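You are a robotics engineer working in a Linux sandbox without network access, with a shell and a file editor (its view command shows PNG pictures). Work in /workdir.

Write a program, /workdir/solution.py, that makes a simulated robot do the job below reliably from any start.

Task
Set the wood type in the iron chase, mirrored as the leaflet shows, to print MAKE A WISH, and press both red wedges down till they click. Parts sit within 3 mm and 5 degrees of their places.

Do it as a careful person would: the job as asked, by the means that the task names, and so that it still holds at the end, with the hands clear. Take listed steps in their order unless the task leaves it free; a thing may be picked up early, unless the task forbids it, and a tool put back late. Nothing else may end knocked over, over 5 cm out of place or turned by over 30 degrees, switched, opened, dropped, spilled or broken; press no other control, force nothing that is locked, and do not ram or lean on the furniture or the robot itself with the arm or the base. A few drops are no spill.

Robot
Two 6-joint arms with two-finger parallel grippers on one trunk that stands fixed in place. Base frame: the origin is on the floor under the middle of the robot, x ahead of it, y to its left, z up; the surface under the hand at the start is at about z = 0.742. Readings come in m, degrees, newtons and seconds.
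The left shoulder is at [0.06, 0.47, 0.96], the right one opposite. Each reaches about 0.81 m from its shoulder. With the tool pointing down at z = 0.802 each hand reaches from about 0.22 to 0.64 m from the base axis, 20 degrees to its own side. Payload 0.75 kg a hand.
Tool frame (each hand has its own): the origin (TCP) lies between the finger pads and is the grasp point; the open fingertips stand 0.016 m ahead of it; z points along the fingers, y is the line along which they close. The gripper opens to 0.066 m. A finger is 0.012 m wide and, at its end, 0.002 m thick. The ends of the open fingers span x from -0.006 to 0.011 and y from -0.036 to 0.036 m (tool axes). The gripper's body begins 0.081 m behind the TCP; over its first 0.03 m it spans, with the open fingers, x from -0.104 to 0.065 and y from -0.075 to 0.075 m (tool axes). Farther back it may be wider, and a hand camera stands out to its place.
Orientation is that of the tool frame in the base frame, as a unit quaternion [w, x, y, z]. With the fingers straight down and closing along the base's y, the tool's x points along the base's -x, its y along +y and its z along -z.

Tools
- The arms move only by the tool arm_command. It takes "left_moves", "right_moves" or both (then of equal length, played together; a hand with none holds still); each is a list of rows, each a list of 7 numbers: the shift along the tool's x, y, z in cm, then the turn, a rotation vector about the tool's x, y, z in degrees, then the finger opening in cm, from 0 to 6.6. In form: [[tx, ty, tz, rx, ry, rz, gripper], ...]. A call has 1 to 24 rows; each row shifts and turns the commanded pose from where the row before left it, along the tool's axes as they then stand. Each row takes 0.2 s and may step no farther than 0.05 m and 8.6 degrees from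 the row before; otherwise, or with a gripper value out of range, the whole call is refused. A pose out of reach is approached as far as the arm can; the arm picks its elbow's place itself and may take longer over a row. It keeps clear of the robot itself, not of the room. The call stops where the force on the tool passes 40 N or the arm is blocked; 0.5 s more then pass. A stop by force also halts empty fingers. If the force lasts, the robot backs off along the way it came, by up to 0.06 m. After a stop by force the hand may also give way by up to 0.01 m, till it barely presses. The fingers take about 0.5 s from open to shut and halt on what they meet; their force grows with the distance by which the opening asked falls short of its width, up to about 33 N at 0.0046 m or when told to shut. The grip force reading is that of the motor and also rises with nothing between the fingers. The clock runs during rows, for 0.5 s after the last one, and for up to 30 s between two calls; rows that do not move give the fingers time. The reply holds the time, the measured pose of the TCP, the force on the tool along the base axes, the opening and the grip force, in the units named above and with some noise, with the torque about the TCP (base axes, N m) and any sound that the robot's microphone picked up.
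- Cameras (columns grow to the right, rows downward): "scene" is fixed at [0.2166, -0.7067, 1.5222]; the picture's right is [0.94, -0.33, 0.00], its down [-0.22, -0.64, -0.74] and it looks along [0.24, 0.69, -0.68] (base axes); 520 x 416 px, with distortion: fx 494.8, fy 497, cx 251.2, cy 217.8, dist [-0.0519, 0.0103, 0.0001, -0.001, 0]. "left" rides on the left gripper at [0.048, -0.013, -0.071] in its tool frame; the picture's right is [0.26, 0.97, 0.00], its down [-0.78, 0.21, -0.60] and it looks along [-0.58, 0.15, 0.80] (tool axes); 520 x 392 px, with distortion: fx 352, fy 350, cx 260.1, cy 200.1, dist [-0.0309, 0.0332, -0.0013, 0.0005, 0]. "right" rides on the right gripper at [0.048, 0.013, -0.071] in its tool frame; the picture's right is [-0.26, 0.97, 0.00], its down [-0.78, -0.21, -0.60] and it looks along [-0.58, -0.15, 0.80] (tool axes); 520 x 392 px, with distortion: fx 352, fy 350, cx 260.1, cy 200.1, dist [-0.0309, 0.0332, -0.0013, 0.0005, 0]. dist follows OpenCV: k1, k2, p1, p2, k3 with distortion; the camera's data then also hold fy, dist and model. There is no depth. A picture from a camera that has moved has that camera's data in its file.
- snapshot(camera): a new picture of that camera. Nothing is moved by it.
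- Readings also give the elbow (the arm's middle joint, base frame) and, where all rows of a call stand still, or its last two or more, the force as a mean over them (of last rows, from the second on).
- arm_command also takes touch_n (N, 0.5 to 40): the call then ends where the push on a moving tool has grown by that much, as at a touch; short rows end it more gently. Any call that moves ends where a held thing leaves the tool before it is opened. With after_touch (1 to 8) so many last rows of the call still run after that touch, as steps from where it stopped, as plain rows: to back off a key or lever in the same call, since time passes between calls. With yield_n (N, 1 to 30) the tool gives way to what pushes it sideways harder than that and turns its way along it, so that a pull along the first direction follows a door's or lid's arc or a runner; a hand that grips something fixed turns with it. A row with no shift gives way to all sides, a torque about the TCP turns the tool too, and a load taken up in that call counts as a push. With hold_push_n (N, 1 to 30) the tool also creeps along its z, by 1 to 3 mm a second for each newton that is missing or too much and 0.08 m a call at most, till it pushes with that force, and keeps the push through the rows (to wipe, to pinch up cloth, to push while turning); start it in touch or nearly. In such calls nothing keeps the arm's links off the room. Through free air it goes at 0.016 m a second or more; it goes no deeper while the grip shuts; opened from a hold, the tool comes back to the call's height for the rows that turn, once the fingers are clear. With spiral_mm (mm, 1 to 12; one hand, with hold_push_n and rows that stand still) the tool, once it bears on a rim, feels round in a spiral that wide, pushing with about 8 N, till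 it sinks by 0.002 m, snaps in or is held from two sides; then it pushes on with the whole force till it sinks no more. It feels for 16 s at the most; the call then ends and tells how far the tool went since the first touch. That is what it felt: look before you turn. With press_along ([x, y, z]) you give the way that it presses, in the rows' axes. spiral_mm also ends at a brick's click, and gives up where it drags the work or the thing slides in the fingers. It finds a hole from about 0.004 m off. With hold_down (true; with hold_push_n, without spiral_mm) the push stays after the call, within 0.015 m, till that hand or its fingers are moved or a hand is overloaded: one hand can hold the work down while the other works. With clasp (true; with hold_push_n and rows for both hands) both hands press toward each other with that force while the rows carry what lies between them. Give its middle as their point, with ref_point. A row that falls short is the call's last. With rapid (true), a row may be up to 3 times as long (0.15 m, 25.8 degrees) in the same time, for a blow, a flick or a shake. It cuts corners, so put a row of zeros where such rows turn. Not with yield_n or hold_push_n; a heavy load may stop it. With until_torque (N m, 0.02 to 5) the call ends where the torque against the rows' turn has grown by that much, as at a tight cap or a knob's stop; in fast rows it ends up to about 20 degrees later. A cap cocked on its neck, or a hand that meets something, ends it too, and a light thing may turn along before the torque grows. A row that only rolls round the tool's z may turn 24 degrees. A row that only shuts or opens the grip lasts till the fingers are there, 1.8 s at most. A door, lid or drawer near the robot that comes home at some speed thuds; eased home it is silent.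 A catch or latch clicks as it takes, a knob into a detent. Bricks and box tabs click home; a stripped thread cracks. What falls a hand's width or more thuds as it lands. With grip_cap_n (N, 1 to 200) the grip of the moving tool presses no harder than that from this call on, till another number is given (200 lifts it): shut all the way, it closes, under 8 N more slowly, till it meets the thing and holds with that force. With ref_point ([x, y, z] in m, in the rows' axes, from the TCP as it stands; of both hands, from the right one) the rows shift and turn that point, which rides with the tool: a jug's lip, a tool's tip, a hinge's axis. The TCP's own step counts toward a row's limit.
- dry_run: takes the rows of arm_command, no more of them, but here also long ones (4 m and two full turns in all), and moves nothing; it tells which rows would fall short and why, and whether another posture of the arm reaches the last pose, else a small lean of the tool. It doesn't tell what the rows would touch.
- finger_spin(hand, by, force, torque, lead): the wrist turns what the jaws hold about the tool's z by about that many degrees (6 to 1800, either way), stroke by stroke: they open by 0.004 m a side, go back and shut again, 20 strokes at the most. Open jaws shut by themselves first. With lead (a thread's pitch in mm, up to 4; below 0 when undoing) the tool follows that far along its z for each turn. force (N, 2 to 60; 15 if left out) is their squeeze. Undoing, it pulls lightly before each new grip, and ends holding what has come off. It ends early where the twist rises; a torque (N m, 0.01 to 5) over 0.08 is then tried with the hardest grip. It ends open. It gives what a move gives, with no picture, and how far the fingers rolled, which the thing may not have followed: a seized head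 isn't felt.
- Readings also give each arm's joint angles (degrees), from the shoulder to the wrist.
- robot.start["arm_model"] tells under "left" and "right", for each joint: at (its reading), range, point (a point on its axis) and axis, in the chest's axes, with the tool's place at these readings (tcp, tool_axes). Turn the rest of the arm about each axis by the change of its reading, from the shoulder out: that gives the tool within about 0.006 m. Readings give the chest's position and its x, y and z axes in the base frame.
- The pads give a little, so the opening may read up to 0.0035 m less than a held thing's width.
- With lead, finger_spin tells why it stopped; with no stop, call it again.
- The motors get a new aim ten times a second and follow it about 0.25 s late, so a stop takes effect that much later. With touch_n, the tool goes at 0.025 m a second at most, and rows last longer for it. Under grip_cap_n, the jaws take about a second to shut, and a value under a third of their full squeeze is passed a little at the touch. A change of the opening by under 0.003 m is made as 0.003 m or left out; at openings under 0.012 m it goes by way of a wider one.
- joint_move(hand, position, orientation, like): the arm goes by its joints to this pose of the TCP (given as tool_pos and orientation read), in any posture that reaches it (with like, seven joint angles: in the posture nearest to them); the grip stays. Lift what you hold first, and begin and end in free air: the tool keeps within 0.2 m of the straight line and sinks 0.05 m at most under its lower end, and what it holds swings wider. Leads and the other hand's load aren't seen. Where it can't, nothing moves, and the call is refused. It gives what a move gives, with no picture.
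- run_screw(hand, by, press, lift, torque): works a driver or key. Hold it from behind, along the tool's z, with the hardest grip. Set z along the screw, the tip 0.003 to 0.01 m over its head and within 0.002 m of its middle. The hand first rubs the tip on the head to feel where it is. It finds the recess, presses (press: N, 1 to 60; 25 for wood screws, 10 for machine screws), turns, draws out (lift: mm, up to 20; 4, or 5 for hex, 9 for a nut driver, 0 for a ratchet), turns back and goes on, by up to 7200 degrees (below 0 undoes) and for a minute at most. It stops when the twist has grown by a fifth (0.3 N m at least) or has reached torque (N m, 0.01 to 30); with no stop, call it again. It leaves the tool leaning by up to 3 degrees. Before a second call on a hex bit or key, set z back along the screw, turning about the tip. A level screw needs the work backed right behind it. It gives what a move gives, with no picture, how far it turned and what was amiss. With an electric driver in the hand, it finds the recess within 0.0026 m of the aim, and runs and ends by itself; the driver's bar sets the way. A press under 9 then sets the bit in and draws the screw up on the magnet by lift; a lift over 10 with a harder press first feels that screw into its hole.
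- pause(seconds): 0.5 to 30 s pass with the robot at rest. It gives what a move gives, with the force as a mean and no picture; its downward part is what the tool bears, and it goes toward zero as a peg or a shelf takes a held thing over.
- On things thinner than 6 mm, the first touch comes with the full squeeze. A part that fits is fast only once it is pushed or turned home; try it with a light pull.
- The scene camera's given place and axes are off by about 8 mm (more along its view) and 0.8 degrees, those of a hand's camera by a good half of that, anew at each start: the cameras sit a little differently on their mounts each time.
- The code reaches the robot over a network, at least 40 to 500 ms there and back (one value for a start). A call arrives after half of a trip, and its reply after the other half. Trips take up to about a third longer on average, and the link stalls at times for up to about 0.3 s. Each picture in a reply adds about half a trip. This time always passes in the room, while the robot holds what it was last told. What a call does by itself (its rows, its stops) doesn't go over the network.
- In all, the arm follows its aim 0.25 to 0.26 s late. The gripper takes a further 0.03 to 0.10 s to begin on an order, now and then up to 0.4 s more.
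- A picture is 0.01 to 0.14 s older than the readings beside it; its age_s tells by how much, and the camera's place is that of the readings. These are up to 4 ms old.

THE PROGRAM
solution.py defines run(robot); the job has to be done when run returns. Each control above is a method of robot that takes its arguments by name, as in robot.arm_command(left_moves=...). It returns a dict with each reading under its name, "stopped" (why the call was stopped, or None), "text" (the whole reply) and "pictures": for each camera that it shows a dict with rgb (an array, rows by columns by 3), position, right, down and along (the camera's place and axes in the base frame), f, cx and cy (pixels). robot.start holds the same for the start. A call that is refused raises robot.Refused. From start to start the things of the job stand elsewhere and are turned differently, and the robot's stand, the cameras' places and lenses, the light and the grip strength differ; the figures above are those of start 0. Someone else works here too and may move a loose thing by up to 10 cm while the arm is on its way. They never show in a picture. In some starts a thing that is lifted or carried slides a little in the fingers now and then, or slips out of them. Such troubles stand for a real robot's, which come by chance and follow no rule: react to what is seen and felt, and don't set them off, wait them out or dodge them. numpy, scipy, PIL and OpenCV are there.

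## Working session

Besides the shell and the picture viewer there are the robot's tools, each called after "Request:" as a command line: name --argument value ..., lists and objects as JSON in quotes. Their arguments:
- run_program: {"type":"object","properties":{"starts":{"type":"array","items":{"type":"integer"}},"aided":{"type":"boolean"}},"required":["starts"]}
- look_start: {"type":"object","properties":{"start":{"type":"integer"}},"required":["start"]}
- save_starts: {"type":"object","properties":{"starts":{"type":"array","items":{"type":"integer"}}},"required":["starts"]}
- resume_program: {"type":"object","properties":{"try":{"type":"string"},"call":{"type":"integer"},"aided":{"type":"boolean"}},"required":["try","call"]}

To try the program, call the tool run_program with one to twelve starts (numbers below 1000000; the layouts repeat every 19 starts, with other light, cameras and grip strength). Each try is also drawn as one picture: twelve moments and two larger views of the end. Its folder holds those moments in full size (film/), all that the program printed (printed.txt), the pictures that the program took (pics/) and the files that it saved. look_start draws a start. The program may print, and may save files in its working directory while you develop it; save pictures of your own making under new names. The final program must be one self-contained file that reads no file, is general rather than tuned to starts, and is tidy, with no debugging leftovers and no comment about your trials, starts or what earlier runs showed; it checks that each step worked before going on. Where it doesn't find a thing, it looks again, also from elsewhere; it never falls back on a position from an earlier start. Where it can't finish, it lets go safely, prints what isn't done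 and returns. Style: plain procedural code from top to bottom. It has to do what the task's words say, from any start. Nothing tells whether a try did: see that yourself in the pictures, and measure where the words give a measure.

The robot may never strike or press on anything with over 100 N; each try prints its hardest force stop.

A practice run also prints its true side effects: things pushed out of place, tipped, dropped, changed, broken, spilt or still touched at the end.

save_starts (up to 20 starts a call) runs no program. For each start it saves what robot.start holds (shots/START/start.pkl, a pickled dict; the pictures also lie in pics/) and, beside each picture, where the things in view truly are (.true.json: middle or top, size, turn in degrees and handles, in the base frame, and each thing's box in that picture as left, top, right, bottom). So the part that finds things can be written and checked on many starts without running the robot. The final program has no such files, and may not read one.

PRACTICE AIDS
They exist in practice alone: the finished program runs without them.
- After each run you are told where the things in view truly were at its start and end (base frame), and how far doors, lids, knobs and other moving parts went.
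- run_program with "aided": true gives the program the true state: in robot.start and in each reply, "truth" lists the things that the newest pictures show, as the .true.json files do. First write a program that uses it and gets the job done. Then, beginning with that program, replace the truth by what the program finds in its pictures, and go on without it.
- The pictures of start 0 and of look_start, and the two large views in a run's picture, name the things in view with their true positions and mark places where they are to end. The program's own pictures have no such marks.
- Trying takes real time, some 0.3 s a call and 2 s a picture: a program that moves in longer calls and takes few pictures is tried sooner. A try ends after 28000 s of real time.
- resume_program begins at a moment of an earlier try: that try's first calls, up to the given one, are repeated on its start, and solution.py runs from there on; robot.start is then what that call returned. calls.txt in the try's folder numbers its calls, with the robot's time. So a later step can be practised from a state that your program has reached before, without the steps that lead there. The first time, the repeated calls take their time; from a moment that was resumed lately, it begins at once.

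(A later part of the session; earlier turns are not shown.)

```bash
cd /workdir && cat build.sh && cat final.py && cat src/20_arms.py && ls runs/024_start138
```

```text
#!/bin/bash
cd /workdir; cat src/*.py $1 dev.py > solution.py; python3 -m py_compile solution.py && echo built
import glob,re
HEAD='''"""Sets MAKE A WISH in wood type in the iron chase and locks both rows with the red wedges.

1. Each arm tours its side. The grid of the cutting mat calibrates it, and the same pictures show the chase, the
   tray and the parts, which are found by fitting their outlines.
2. Slot by slot, the part is brought to the left hand (by way of free spots, where it has to change hands or be
   turned), lowered into its channel, slid home and looked at.
3. Each wedge is set behind its row and pressed until it clicks. Then everything is looked over.

Poses are 4 x 4 matrices in metres, in the frame of the mat's grid.
"""
'''
s=''.join(open(f).read() for f in sorted(glob.glob('src/*.py')))
s=''.join(l for l in s.splitlines(True) if not re.match(r'\s*(note|keep)\(',l))
s=re.sub(r'\n{4,}','\n\n\n',s)
s=re.sub(r'(?<!\n\n)\n(# -{20})',r'\n\n\n\1',s)
s=re.sub(r'\n{4,}','\n\n\n',s)
open('solution.py','w').write(HEAD+s)
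# ---------------------------------------------------------------- arm model

# Joints: waist, shoulder (from upright), elbow (from straight), forearm roll, wrist pitch, wrist roll.
JOINT_LOW = np.array([-170.0, -20.0, 17.0, -100.0, 14.0, -168.0])
JOINT_HIGH = np.array([170.0, 77.0, 150.0, 100.0, 121.0, 168.0])
# A joint rests short of its aim (degrees): it sags and rubs with the hand's lever about it (per m).
SAG = np.array([0, 2.28, 1.54, 0, 2.2, 0])
FRICTION = np.array([0.13, 0, 0, 0.18, 0.17, 0.18])
LOAD_FRICTION = np.array([0, 1.57, 1.34, 0, 0, 0])
MOTORS = [0, 1, 3, 4, 5, 6]                                 # their places in the readings
OPEN = 0.066
FINGERTIP = 0.016                                           # ahead of the TCP


def forward(arm, q):
    upper, fore, hand = arm['links']
    return (shift(*arm['shoulder']) @ turn('z', q[0]) @ turn('y', q[1]) @ shift(0, 0, upper)
            @ turn('y', q[2]) @ shift(0, 0, fore) @ turn('z', q[3]) @ turn('y', q[4])
            @ turn('z', q[5]) @ shift(0, 0, hand))


def backward(arm, pose):
    """Joint angles for one or many tool poses; the elbow is straight where a pose is too far."""
    upper, fore, hand = arm['links']
    wrist = pose[..., :3, 3] - hand * pose[..., :3, 2] - arm['shoulder']
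    out = np.hypot(wrist[..., 0], wrist[..., 1])
    bend = np.arccos(np.clip((out ** 2 + wrist[..., 2] ** 2 - upper ** 2 - fore ** 2) / (2 * upper * fore), -1, 1))
    lean = np.arctan2(out, wrist[..., 2]) - np.arctan2(fore * np.sin(bend), upper + fore * np.cos(bend))
    waist = np.arctan2(wrist[..., 1], wrist[..., 0])
    r = turn('y', -np.degrees(lean + bend)) @ turn('z', -np.degrees(waist)) @ pose
    return np.degrees(np.stack([waist, lean, bend, np.arctan2(r[..., 1, 2], r[..., 0, 2]),
                                np.arccos(np.clip(r[..., 2, 2], -1, 1)),
                                np.arctan2(r[..., 2, 1], -r[..., 2, 0])], -1))


def tool_at(arm, q):
    """Where the tool truly is at these joint readings."""
    return arm['base'] @ forward(arm, q + arm['offsets'])


def joints_for(arm, pose):
    return backward(arm, inverse(arm['base']) @ pose) - arm['offsets']


def margin(arm, pose):
    """Degrees left to the nearest joint limit; below zero the pose is out of reach."""
    q = joints_for(arm, pose)
    return np.minimum(q - JOINT_LOW, JOINT_HIGH - q).min(-1)


def read_pose(reply, side):
    w, x, y, z = reply[side + '_orientation']
    pose = shift(*reply[side + '_tool_pos'])
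    pose[:3, :3] = Rotation.from_quat([x, y, z, w]).as_matrix()
    return pose


def frame(axes, position):
    pose = shift(*position)
    u, _, v = np.linalg.svd(np.transpose(axes))
    pose[:3, :3] = u @ v
    return pose


def camera_reading(picture):
    return frame([picture['right'], picture['down'], picture['along']], picture['position'])


def joint_axes(arm, q):
    """The six joints' axes, and the tool's motion for a turn of each (per radian)."""
    pose = forward(arm, q)
    motion = np.transpose([change(pose, forward(arm, q + 1e-3 * e)) for e in np.eye(6)]) / np.radians(1e-3)
    return motion[3:].T, motion


def make_arm(robot, side, sounds):
    model = robot.start['arm_model'][side]
    chest = np.array(robot.start['chest position'])
    points = np.array([model['point'][1], model['point'][3], model['point'][5], model['tcp']]) + chest
    start = frame(model['tool_axes'], points[3])
    arm = {'robot': robot, 'side': side, 'shoulder': points[0],
           'links': np.linalg.norm(np.diff(points, axis=0), axis=1), 'base': np.eye(4), 'offsets': np.zeros(6),
           'given mount': inverse(start) @ camera_reading(robot.start['pictures'][side]),
           'sightings': [], 'tours': 0, 'avoid': [], 'drift': np.zeros(3),
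           'aim': None, 'opening': OPEN, 'width': OPEN, 'load': None, 'push': 0.0, 'sounds': sounds}
    arm['mount'] = arm['given mount']
    arm['q'] = backward(arm, start)
    arm['signs'] = np.sign((joint_axes(arm, arm['q'])[0] * np.array(model['axis'])[MOTORS]).sum(1))
    arm['zeros'] = arm['q'] - arm['signs'] * np.array(model['at'])[MOTORS]
    return arm


# ---------------------------------------------------------------- moving

def tool(arm):
    return tool_at(arm, arm['q'])


def listen(arm, reply):
    for line in re.findall('heard.*', reply['text']):
        arm['sounds'].extend(re.findall('snap|click|pop', line))


def clicks(arm):
    """How many wedges have been heard to click and have not popped out again."""
    count = 0
    for sound in arm['sounds']:
        count = max(0, count - 1) if sound == 'pop' else count + 1
    return count


def take_reading(arm, reply):
    """Merges the rounded joint angles with the finer reading of the tool's place."""
    q = arm['signs'] * np.array(reply[arm['side'] + '_joint angles'])[MOTORS] + arm['zeros']
    weights = 1 / spread(0.07 * MM, 0.07)
    system = np.r_[joint_axes(arm, q)[1] * weights[:, None], np.eye(6) / np.radians(0.035)]
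    misfit = np.r_[change(forward(arm, q), read_pose(reply, arm['side'])) * weights, np.zeros(6)]
    arm['q'] = q + np.degrees(np.linalg.lstsq(system, misfit, rcond=None)[0])
    arm['width'] = reply[arm['side'] + '_gripper_width']
    arm['push'] = reply[arm['side'] + '_force'][2]
    listen(arm, reply)


def aim_for(arm, q, ways=0):
    """The aim that brings the joints to rest at q when they come these ways (-1, 0 or 1)."""
    axes, motion = joint_axes(arm, q)
    lever = motion[2] - np.cross(axes, 0.12 * forward(arm, q)[:3, 2])[:, 2]
    return q + SAG * lever + ways * (FRICTION + LOAD_FRICTION * np.abs(lever))


def command(arm, name, **arguments):
    """Gives a command and takes its readings. A stop or a refusal is a trouble."""
    try:
        reply = getattr(arm['robot'], name)(**arguments)
    except arm['robot'].Refused as refusal:
        arm['aim'] = None
        raise Trouble(f'the robot refused a move: {refusal}')
    take_reading(arm, reply)
    if reply['stopped'] or 'out of reach' in reply['text']:
        arm['aim'] = None
        raise Trouble(f"the {arm['side']} arm stopped: {reply['stopped'] or 'out of reach'}")


def renew_aim(arm):
    """Rows are relative, so after a stop the robot is first given a pose that is known."""
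    aim = forward(arm, aim_for(arm, arm['q']))
    orientation = np.roll(Rotation.from_matrix(aim[:3, :3]).as_quat(), 1)
    command(arm, 'joint_move', hand=arm['side'], position=aim[:3, 3].tolist(), orientation=orientation.tolist())
    arm['aim'] = aim


def play_rows(arm, rows):
    """Plays rows of shifts and turns with the present opening."""
    for first in range(0, len(rows), 24):
        moves = [[*map(float, row), arm['opening'] * 100] for row in rows[first:first + 24]]
        command(arm, 'arm_command', **{arm['side'] + '_moves': moves})


def send(arm, aims, still=1):
    """Plays a list of joint aims."""
    if arm['aim'] is None:
        renew_aim(arm)
    rows = []
    for q in aims:
        goal = shift(*arm['drift']) @ forward(arm, q)
        distance, angle = apart(arm['aim'], goal)
        pieces = int(max(distance / 0.049, angle / 8.5)) + 1
        step = change(arm['aim'], goal) / pieces
        for _ in range(pieces):
            axes = arm['aim'][:3, :3]
            rows.append([*(step[:3] @ axes * 100), *np.degrees(step[3:] @ axes)])
            arm['aim'] = nudge(arm['aim'], step)
    play_rows(arm, rows + [np.zeros(6)] * still)


def joint_path(arm, goals, pace):
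    """Joint angles, one set a row, along straight lines through the goals."""
    fine, lengths, q0 = [arm['q']], [0.0], arm['q']
    for goal in goals:
        q1 = joints_for(arm, goal)
        p0, p1 = tool_at(arm, q0)[:3, 3], goal[:3, 3]
        count = int(max(np.linalg.norm(p1 - p0) / 0.02, np.abs(q1 - q0).max() / 6)) + 2
        for t in np.arange(1, count + 1) / count:
            pose = tool_at(arm, q0 + t * (q1 - q0))
            pose[:3, 3] = p0 + t * (p1 - p0)
            q = joints_for(arm, pose)
            q[2] = max(q[2], JOINT_LOW[2] - 5)
            q[5] = (q[5] - fine[-1][5] + 180) % 360 - 180 + fine[-1][5]
            distance, angle = apart(forward(arm, fine[-1]), forward(arm, q))
            lengths.append(lengths[-1] + max(distance / pace, angle / 8.0) + 1e-6)
            fine.append(q)
        q0 = q1
    total = lengths[-1]
    speeds = np.ones(int(np.ceil(total)) + (total > 0.6))
    speeds[[0, -1]] = 0.5
    marks = np.cumsum(speeds) / speeds.sum() * total
    return np.transpose([np.interp(marks, lengths, column) for column in np.transpose(fine)])


def move(arm, *goals, pace=0.04, still=1, learn=0.15):
    """Moves through the goals, aiming each joint ahead by its lag. In free air it learns from the miss."""
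    reached, ways, aims = arm['q'].copy(), np.zeros(6), []
    for q in joint_path(arm, goals, pace):
        moving = np.abs(q - reached) > 0.04
        ways[moving] = np.sign(q - reached)[moving]
        reached[moving] = q[moving]
        aims.append(aim_for(arm, q, ways))
    try:
        send(arm, aims, still)
    except Trouble:
        arm['avoid'].append(goals[-1])
        raise
    arm['drift'] += still * learn * np.clip(change(tool(arm), goals[-1])[:3], -2.5 * MM, 2.5 * MM)


def settle(arm, goal, tolerance, tries=3):
    """Corrects until the tool is within the tolerance (x, y, z) of the goal, or nearly."""
    for _ in range(tries):
        miss = change(tool(arm), goal)
        note('    settle', miss[:3] * 1000, np.degrees(miss[3:]))
        if np.linalg.norm(miss[:3] / tolerance) < 1 and np.linalg.norm(miss[3:]) < np.radians(0.8):
            break
        move(arm, nudge(goal, 0.15 * np.clip(miss, -0.003, 0.003)), learn=0.25)
    if apart(tool(arm), goal)[0] > 5 * MM:
        arm['avoid'].append(goal)
        raise Trouble(f"the {arm['side']} hand does not get to its place")


def bear_down(arm, force):
    """From a touch, pushes straight down in steps until a click or this force, and eases off the same way."""
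    start, before = tool(arm), clicks(arm)
    aim = backward(arm, shift(*-arm['drift']) @ arm['aim'])
    step = -0.33 * SAG * joint_axes(arm, arm['q'])[1][2]        # each joint by its lever, for about 3 N
    for count in range(1, 17):
        send(arm, [aim + count * step], still=3)
        note('  pressed', count, arm['push'], change(start, tool(arm))[:3] * 1000)
        if clicks(arm) > before or arm['push'] > force or apart(start, tool(arm))[0] > 10 * MM:
            break
    send(arm, [aim + k * step for k in np.arange(count, -2, -0.5)])
    note('  eased', arm['push'], change(start, tool(arm))[:3] * 1000)


def set_opening(arm, opening):
    arm['opening'] = float(np.clip(opening, 0, OPEN))
    play_rows(arm, [np.zeros(6)] * 2)
calls.txt
film
film.png
log.txt
pics
printed.txt
rec.pkl
solution.py
```

```bash
cd /workdir && cat src/55_finding.py src/70_looking.py
```

```text
UPRIGHT = np.eye(4)
RESTS = [UPRIGHT, turn('y', 90), turn('x', 90), turn('x', 180), turn('y', -90), turn('x', -90)]
PERCHES = np.array([0, 8, 16, 25]) * MM
TILTS = [UPRIGHT] + [turn(axis, degrees) for axis in 'xy' for degrees in (-22, 22)]


def half_height(kind, pose):
    """From a thing's middle down to its lowest corner."""
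    face_down = kind in GLYPHS and pose[2, 2] < -0.9
    return np.abs(pose[2, :3]) @ SIZES[kind] / 2 + RELIEF * face_down


def corners(kind, pose, border=0.0):
    signs = np.array([(x, y, z) for x in (-1, 1) for y in (-1, 1) for z in (-1, 1)])
    return apply(pose, signs * (SIZES[kind] / 2 + border))


def inside(kind, pose, points, border=0.0):
    return (np.abs(apply(inverse(pose), points)) < SIZES[kind] / 2 + border).all(-1)


def ground_under(scene, places):
    """Height of the mat, the tray's floor, the chase or a channel's floor under these places."""
    if 'tray' not in scene:
        return np.full(places.shape[:-1], MAT)
    in_tray = inside('tray', scene['tray'], places, np.array([-4 * MM, -4 * MM, 1]))
    on_chase = inside('chase', scene['chase'], places, UP)
    along, across, _ = np.moveaxis(np.abs(apply(inverse(scene['chase']), places)), -1, 0)
    in_channel = (along < CHANNEL[0] / 2) & (np.abs(across - max(ROWS)) < CHANNEL[1] / 2)
    return MAT + TRAY_FLOOR * in_tray + SIZES['chase'][2] * on_chase - CHANNEL[2] * in_channel


def views_of(views, place, border=0):
    """The pictures that show a place from not too far."""
    def shows(view):
        x, y = pixels_of(view, place[None])[0]
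        height, width = view['rgb'].shape[:2]
        return (border < x < width - border and border < y < height - border
                and 0.04 < apply(inverse(view['pose']), place[None])[0, 2] < 0.45)
    return [view for view in views if shows(view)]


def candidates(scene, views, shapes, low, high, count):
    """What the pictures suggest between two corners, the best first.

    A shape is a kind, the way it lies, and how high above the mat it is propped up (0: flat on the ground).
    """
    found, slopes = [], {}
    for kind, rest, perch in shapes:
        large, layer = kind in ('chase', 'tray'), LIGHT if kind in WIDTHS else TINT
        step, half = 4 * MM if large else 1.4 * MM, half_height(kind, rest)
        x, y = np.meshgrid(*(np.arange(a, b, step) for a, b in zip(low, high)))
        ground = np.stack([x, y, np.full(x.shape, MAT + perch)], -1)
        if not perch:
            ground[..., 2] = ground_under(scene, ground)
        if (layer, half, perch) not in slopes:
            top = ground + UP * (2 * half + MM * (layer == LIGHT))
            slopes[layer, half, perch] = slopes_from_above(views, top, layer, 0.1 if kind == 'wedge' else -9)
        freedom = on_ground(4, 5, 4, 12) if perch else on_ground(4, 5, 0 if large else 0.7)
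        two_ways = kind == 'chase' or (kind in GLYPHS and abs(rest[2, 2]) < 0.5)
        for cell, angle in matches(slopes[layer, half, perch], step, kind, rest, count):
            place = ground[cell] + UP * half
            near = views_of(views, place)
            for extra in range(0, 360, 90 if kind == 'wedge' else 180 if two_ways else 360):
                for tilt in TILTS if perch else TILTS[:1]:
                    pose = shift(*place) @ turn('z', angle + extra) @ tilt @ rest
                    if perch:
                        pose = fit(near, kind, pose, freedom, (10, 7, 5))
                    pose = fit(near, kind, pose, freedom)
                    score = support(near, kind, pose)[0] - 0.05 * bool(perch)
                    if kind in GLYPHS and rest[2, 2] < 0.5:
                        score += 0.1 * lettering(near, kind, pose)
                    found.append({'kind': kind, 'pose': pose, 'support': score})
    return sorted(found, key=lambda part: -part['support'])


def overlap(one, other):
    def reaches(a, b):
        points = apply(a['pose'], np.r_[np.eye(3), -np.eye(3), [[0, 0, 0]]] * SIZES[a['kind']] * 0.35)
        return inside(b['kind'], b['pose'], points).any()
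    return reaches(one, other) or reaches(other, one)


def alike(one, other):
    """Whether two finds are the same part, lying the same way."""
    differences = np.array([apart(one['pose'] @ twin, other['pose']) for twin in twins(one['kind'])])
    return one['kind'] == other['kind'] and (differences < (4 * MM, 6)).all(1).any()


CONVINCING = 0.45
UNSEEN = 2.0                                # the rank of a known part that the pictures do not show
USUAL_SHAPES = [(kind, UPRIGHT, 0) for kind in WIDTHS] + [('wedge', RESTS[1], 0)]


def next_slot(scene):
    return min(set(range(len(SLOTS) + 1)) - set(scene['set']))


def kinds_to_set(scene):
    return [kind for slot, (kind, _) in enumerate(SLOTS) if slot not in scene['set']]


def recognise(scene, views, place, reach, shapes=USUAL_SHAPES):
    """Renews the loose parts around a place: each spot goes to the shape that explains it best."""
    pool = []
    for part in scene['loose']:
        near = views_of(views, part['pose'][:3, 3])
        pose, score, coverage = part['pose'], 0, 0
        if (np.abs(pose[:2, 3] - place[:2]) < reach).all():
            pose, score, coverage = best_fit(near, part['kind'], [pose], on_ground(2, 4))
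            note('    again', part['kind'], round(score, 2), round(coverage, 2), change(part['pose'], pose)[[0, 1, 5]] * [1000, 1000, 57.3])
        if coverage < 0.6:
            pool.append((UNSEEN, part))
        elif score > (0.25 if part['kind'] == 'wedge' else 0.35):
            part['pose'] = pose
            pool.append((score + (0.15 if part['kind'] == 'wedge' else 0.04), part))
    count = 2 if np.max(reach) < 0.1 else 4
    shapes = [shape for shape in shapes if shape[0] in kinds_to_set(scene)]
    for part in candidates(scene, views, shapes, place[:2] - reach, place[:2] + reach, count):
        if part['support'] > CONVINCING and not any(overlap(part, other) for other in scene['set'].values()):
            pool.append((part['support'], part))
    scene['loose'], wanted = [], kinds_to_set(scene)
    for score, part in sorted(pool, key=lambda entry: -entry[0]):
        if part['kind'] in wanted and not any(overlap(part, other) for other in scene['loose']):
            scene['loose'].append(part)
            if score < UNSEEN:
                wanted.remove(part['kind'])


# ---------------------------------------------------------------- looking around

PARKED = {'left': (0.30, 0.40, 0.95), 'right': (0.30, -0.40, 0.95)}
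# Position, yaw, pitch and roll of views that cover each arm's side and turn all of its joints.
TOURS = {
    'left': [((0.42, 0.13, 0.97), 20, 35, 5), ((0.32, 0.02, 0.99), 10, 25, 10), ((0.46, 0.03, 0.96), 50, 40, 10),
             ((0.38, 0.02, 0.97), 90, 25, -15), ((0.53, 0.07, 0.98), 120, 40, 5), ((0.55, 0.29, 0.87), 120, -10, 5),
             ((0.42, 0.34, 0.97), 40, 40, 15), ((0.55, 0.17, 0.94), -10, -10, 5), ((0.42, 0.31, 0.98), -170, 40, 0),
             ((0.47, 0.0, 0.94), 170, 35, 10), ((0.32, 0.15, 0.9), -90, 30, 0)],
    'right': [((0.32, -0.02, 0.91), -30, 40, -5), ((0.52, -0.06, 0.91), -90, 25, 0),
              ((0.31, -0.15, 0.92), -90, 35, 15), ((0.35, -0.27, 0.97), -20, 30, 5),
              ((0.46, -0.32, 0.99), -30, 30, -10), ((0.51, -0.14, 0.92), 30, -10, -5),
              ((0.37, -0.18, 0.88), 90, -10, 5), ((0.27, -0.08, 0.93), 120, 35, -5),
              ((0.35, -0.11, 0.96), 140, 35, -10), ((0.42, -0.04, 0.95), 160, 40, 10),
              ((0.52, -0.03, 0.94), -160, 35, 5), ((0.3, -0.36, 0.99), 100, 25, 0), ((0.4, -0.36, 0.98), 30, 25, 0)]}
WORK_MIDDLE, WORK_REACH = np.array([0.43, -0.02]), np.array([0.24, 0.46])
SIGHT_LINE = np.array([-0.35, 0, 0.937])    # a line of sight that the fingers leave free, in the tool's axes


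def as_read(arm, pose):
    """The true pose at which the readings show this one."""
    return tool_at(arm, backward(arm, pose))


def go(scene, arm, goal):
    if 'tray' in scene:
        travel(scene, arm, goal)
    else:
        move(arm, goal)


def park(scene, arm):
    goal = as_read(arm, hand_pose(PARKED[arm['side']], 0))
    if apart(tool(arm), goal)[0] > 0.02:
        go(scene, arm, goal)


def take_turn(scene, arm):
    """One arm works at a time; the other waits aside."""
    for other in scene['arms'].values():
        if other is not arm:
            park(scene, other)


def tour(scene, arm):
    """Pictures of the arm's whole side, from other places than last time. Before the work they calibrate it."""
    take_turn(scene, arm)
    set_opening(arm, OPEN)
    views, aside = [], (0, 1, -1)[arm['tours'] % 3] * np.array([0, 0.03, 0, 0, 0, np.radians(15)])
    arm['tours'] += 1
    for stop in TOURS[arm['side']]:
        pose = as_read(arm, hand_pose(*stop))
        go(scene, arm, nudge(pose, aside) if margin(arm, nudge(pose, aside)) > 0 else pose)
        views.append(look(arm))
        seen = 'tray' not in scene and pose_on_grid(views[-1])
        if seen:
            arm['sightings'].append((arm['q'], seen[0], np.linalg.inv(np.linalg.cholesky(seen[1]))))
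            calibrate(arm)
    if len(arm['sightings']) < 4:
        raise Trouble("the mat's grid is not to be seen")
    return views


def locate(views, kind):
    reach = WORK_REACH + 0.1
    found = candidates({}, views, [(kind, UPRIGHT, 0)], WORK_MIDDLE - reach, WORK_MIDDLE + reach, 1)
    note(kind, [round(c['support'], 2) for c in found])
    if not found or found[0]['support'] < 0.33:
        raise Trouble(f'the {kind} is not to be seen')
    return found[0]['pose']


def survey(scene):
    """Calibrates both arms in one frame, then finds the chase, the tray and the parts."""
    left, right = scene['arms']['left'], scene['arms']['right']
    for arm in (left, right):
        arm['sightings'].clear()
        set_calibration(arm, np.zeros_like(CALIBRATION_SPREAD))
    left_views = tour(scene, left)
    right['base'] = shift(*np.r_[change(forward(left, left['q']), tool(left))[:2], 0])
    right_views = tour(scene, right)
    for view in left_views + right_views:
        place_view(scene['arms'][view['side']], view)
    tray = locate(right_views, 'tray')
    squares = [shift(x * GRID, y * GRID, 0) for x in (0, -1, 1) for y in (0, -1, 1)]
    note('squares', [round(support(left_views, 'tray', fit(left_views, 'tray', s @ tray, on_ground(0.3, 0.1)))[0], 2) for s in squares])
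    square = max(squares, key=lambda square: support(left_views, 'tray', square @ tray)[0])
    right['base'] = square @ right['base']
    for view in right_views:
        place_view(right, view)
    scene['chase'], scene['tray'] = locate(left_views, 'chase'), square @ tray
    recognise(scene, left_views + right_views, WORK_MIDDLE, WORK_REACH)


def get_bearings(scene):
    for _ in range(3):
        try:
            return survey(scene)
        except Trouble as trouble:
            print('While looking around:', trouble)
    raise Trouble('the work place could not be made out')


def look_at(scene, place, headings, distance, slant):
    """Pictures of a place, looking as nearly along each heading and as far from plumb as an arm can."""
    heights = cv2.dilate(height_map(scene), np.ones((9, 9)))
    choices = []
    for arm in scene['arms'].values():
        options = [(yaw, lean) for yaw in range(0, 360, 15) for lean in range(slant - 20, slant + 11, 10)]
        poses = np.array([hand_pose(place, yaw, 20 - lean) for yaw, lean in options])
        poses = poses @ shift(*-(arm['mount'][:3, 3] + SIGHT_LINE * distance))
        usable = (margin(arm, poses) > 3) & (room_under(heights, poses, OPEN) > 12 * MM)
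        off = np.abs((np.array(options)[:, :1] - headings + 180) % 360 - 180) + np.abs(np.array(options)[:, 1:] - slant)
        costs = np.where(usable[:, None], off, NEVER)
        choices.append((costs.min(0).sum(), arm, poses[np.unique(costs.argmin(0))]))
    cost, arm, poses = min(choices, key=lambda choice: choice[0])
    if cost >= NEVER:
        return []
    take_turn(scene, arm)
    set_opening(arm, OPEN)
    views = []
    for pose in sorted(poses, key=lambda pose: joints_for(arm, pose)[5]):
        travel(scene, arm, pose)
        views.append(look(arm))
    return views


def missing_kinds(scene):
    wanted, known = kinds_to_set(scene), [part['kind'] for part in scene['loose']]
    return [kind for kind in dict.fromkeys(wanted) if known.count(kind) < wanted.count(kind)]


def recognise_all(scene, views, place, reach):
    """Recognises the parts, and looks for those that are then missing in every way that they can lie."""
    recognise(scene, views, place, reach)
    note('missing', missing_kinds(scene))
    shapes = [(kind, rest, perch) for kind in missing_kinds(scene) for rest in RESTS for perch in PERCHES]
    if shapes:
        recognise(scene, views, place, reach, shapes)


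def move_chase(scene, pose):
    for part in scene['set'].values():
        part['pose'] = pose @ inverse(scene['chase']) @ part['pose']
    scene['chase'] = pose


def follow_chase(scene, views):
    """The chase lies loose, so its place is renewed from each picture that shows enough. False if it has gone."""
    pose, score, coverage = best_fit(views, tuple(sorted(scene['set'])), [scene['chase']], on_ground(1.5, 0.5))
    note('    chase', round(score * max(1, 0.6 / max(coverage, 0.01)), 2), round(coverage, 2), change(scene['chase'], pose)[[0, 1, 5]] * [1000, 1000, 57.3])
    if coverage < 0.1:
        return True
    if score * max(1, 0.6 / coverage) < 0.33:
        return False
    move_chase(scene, pose)
    return True


def look_at_chase(scene):
    """Pictures of the chase from three sides, with its place renewed."""
    views = look_at(scene, scene['chase'][:3, 3], (0, 90, 270), 0.25, 25)
    if not follow_chase(scene, views):
        move_chase(scene, locate(views, 'chase'))
    return views


def seen_in_slot(scene, views, slot, least):
    """How far a part lies from its slot (along the row, across and upward), or None if it is not seen there."""
    kind, pose = SLOTS[slot][0], slot_pose(scene, slot)
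    freedom = np.kron(np.eye(2), pose[:3, :3]) * np.r_[np.array([3, 0.5, 2]) * MM, np.radians([0.5, 2, 1])]
    guesses = [pose @ shift(x * MM, 0, z * MM) for z in (0, 5, 10) for x in (0, -4)]
    seen, score, _ = best_fit(views, 'wedge top' if kind == 'wedge' else kind, guesses, freedom)
    note('  in slot', kind, round(score, 2), change(np.eye(4), inverse(pose) @ seen) * np.repeat([1000, 57.3], 3))
    keep('slot', (kind, seen))
    return (inverse(pose) @ seen)[:3, 3] if score > least and apart(pose, seen)[1] < 6 else None


def open_ends(scene):
    """The last block of each row that has no wedge yet."""
    rows = [[slot for slot in scene['set'] if row_of(slot) == middle] for middle in ROWS]
    return [max(slots) for slots in rows if slots and max(slots) in TYPE_SLOTS]


def search_near(scene, place):
    """Renews the parts around a place. By the chase, a row's last block is loose again if it is found astray."""
    astray = []
    if inside('chase', scene['chase'], place[None], 0.04)[0]:
        views = look_at_chase(scene)
        for slot in open_ends(scene):
            offset = seen_in_slot(scene, views, slot, 0.3)
            if offset is None or offset[0] < -scene['gaps'][row_of(slot)] - 1.5 * MM:
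                astray.append(slot)
    views = look_at(scene, place, (0, 90, 180, 270), 0.26, 25)
    doubted = {slot: scene['set'].pop(slot) for slot in astray}
    note('doubted', astray)
    recognise_all(scene, views, place, 0.14)
    scene['set'].update({slot: part for slot, part in doubted.items() if part['kind'] in missing_kinds(scene)})


def search_everywhere(scene):
    views = tour(scene, scene['arms']['right']) + tour(scene, scene['arms']['left'])
    if not follow_chase(scene, views_of(views, scene['chase'][:3, 3])):
        move_chase(scene, locate(views, 'chase'))
    scene['tray'], scene['loose'] = locate(views, 'tray'), []
    recognise_all(scene, views, WORK_MIDDLE, WORK_REACH)


def check_taper(scene, wedge):
    """Looks at a wedge from both ends to tell which way it tapers."""
    along = np.degrees(np.arctan2(wedge['pose'][1, 1], wedge['pose'][0, 1]))
    views = look_at(scene, wedge['pose'][:3, 3], (along, along + 180), 0.17, 45)
    fits = [best_fit(views, 'wedge', [wedge['pose'] @ flip], on_ground(2, 4, 0.5))
            for flip in (np.eye(4), turn('y', 180))]
    note('taper', [round(f[1], 2) for f in fits])
    pose, score, _ = max(fits, key=lambda entry: entry[1])
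    if score > CONVINCING:
        wedge['pose'] = pose
    wedge['checked'] = True
```

```bash
cd /workdir && diff runs/024_start138/solution.py <(cat src/*.py dev.py) | head -40; tail -30 runs/024_start138/log.txt; cat runs/024_start138/printed.txt | head
```

```text
910a911,916
> def alike(one, other):
>     """Whether two finds are the same part, lying the same way."""
>     differences = np.array([apart(one['pose'] @ twin, other['pose']) for twin in twins(one['kind'])])
>     return one['kind'] == other['kind'] and (differences < (4 * MM, 6)).all(1).any()
> 
> 
1423a1430
>     scene['loose'] = [part if alike(part, other) else other for other in scene['loose']]
1614c1621
<     searches, troubled = 0, False
---
>     searches, misses, troubled = 0, 0, False
1639,1640c1646,1649
<                 continue
<             if step['final']:
---
>                 misses += 1
>                 if misses > 1:
>                     step['arm']['avoid'].append(step['part']['pose'] @ step['grasp'])
>             elif step['final']:
[588]   load 0.7 0 [-0.  0.  0.  0. -0.  0.]
[588]     chase 0.71 0.21 [-0.4 -0.  -0.1]
[589]     settle [-0.   0.2 -0.3] [ 0.1 -0.1 -0. ]
[590]   down [0.3 0.4 0.8] spare 1.0 4.1 aside -1.2
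[593]     chase 0.72 0.23 [-0.1  0.   0. ]
[593]   in slot wedge 0.8 [-0.3  0.3  2.7 -0.1  0.4  0.4]
[595]     settle [-0.2  0.2 -0.7] [ 0.1 -0.1 -0.1]
[597]   pressed 1 7.3 [-0.1 -0.2 -0.4]
[598]   pressed 2 13.7 [ 0.2 -0.3 -0.5]
[599]   pressed 3 15.3 [ 0.3 -0.3 -0.5]
[600]   pressed 4 19.3 [ 0.4 -0.1 -0.5]
[601]    >> arm_command None ['heard: snap']
[601]   pressed 5 22.0 [ 0.1  0.  -1.5]
[602]   eased 1.9 [ 0.5 -0.2 -1.6]
[610]     chase 0.43 2.74 [ 0.7 -0.2 -0. ]
[610]   in slot M 0.5 [ 0.1 -0.5  0.1  0.2 -0.7 -0.3]
[610]   in slot A 0.6 [-0.1  0.4  0.   0.2  0.8  0.2]
[610]   in slot K 0.55 [ 0.1  0.3 -0.1  0.  -0.4  0.1]
[610]   in slot E 0.49 [ 0.3  0.3 -0.1  0.3 -1.2 -0.3]
[610]   in slot spacer 0.38 [ 0.5  0.  -0.1  0.3  0.3 -0.7]
[610]   in slot A 0.57 [-0.3  0.   0.   0.2  0.8 -0. ]
[610]   in slot star 0.61 [ 0.5 -0.1 -0.2  0.3 -2.4 -0.2]
[610]   in slot W 0.57 [ 0.2  0.2 -0.   0.3 -0.5  0.2]
[610]   in slot I 0.46 [ 0.1  0.1  0.   0.  -0.2 -0.1]
[610]   in slot S 0.55 [-0.1  0.  -0.2  0.2  0.1 -0. ]
[610]   in slot H 0.57 [-0.2  0.1  0.1  0.1  0.8  0.2]
[610]   in slot ! 0.66 [-0.4  0.2 -0.1  0.2  1.5 -0.1]
[610]   in slot wedge 0.78 [-1.4  0.1 -0.5  0.1  1.7 -0. ]
[610]   in slot wedge 0.77 [-1.9 -0.1 -1.   0.1  2.3  0. ]
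[611] real 852 cpu 56
```

```bash
cd /workdir && python3 final.py && python3 -m py_compile solution.py && python3 lint.py | grep -v "key once"; awk 'length>120' solution.py; wc -l solution.py; grep -n "note\b\|keep\b" solution.py; cp solution.py final_025.py; diff final_021.py solution.py
```

```text
unused top run
move unused None
1726 solution.py
433:    keep = (course[:, :2].min(1) < 0.27 * course.max(1)) & (np.linalg.norm(spots - camera[:3, 3], axis=1) < 0.5)
434:    keep &= np.arange(len(keep)) % (keep.sum() // 4000 + 1) == 0
435:    ray, ray_along, ray_across, strength = ray[keep], ray_along[keep], ray_across[keep], strength[keep]
436:    axis = np.argmin(course[keep, :2], 1)
916a917,922
> def alike(one, other):
>     """Whether two finds are the same part, lying the same way."""
>     differences = np.array([apart(one['pose'] @ twin, other['pose']) for twin in twins(one['kind'])])
>     return one['kind'] == other['kind'] and (differences < (4 * MM, 6)).all(1).any()
> 
> 
1419a1426
>     scene['loose'] = [part if alike(part, other) else other for other in scene['loose']]
1603c1610
<     searches, troubled = 0, False
---
>     searches, misses, troubled = 0, 0, False
1627,1628c1634,1637
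<                 continue
<             if step['final']:
---
>                 misses += 1
>                 if misses > 1:
>                     step['arm']['avoid'].append(step['part']['pose'] @ step['grasp'])
>             elif step['final']:
```

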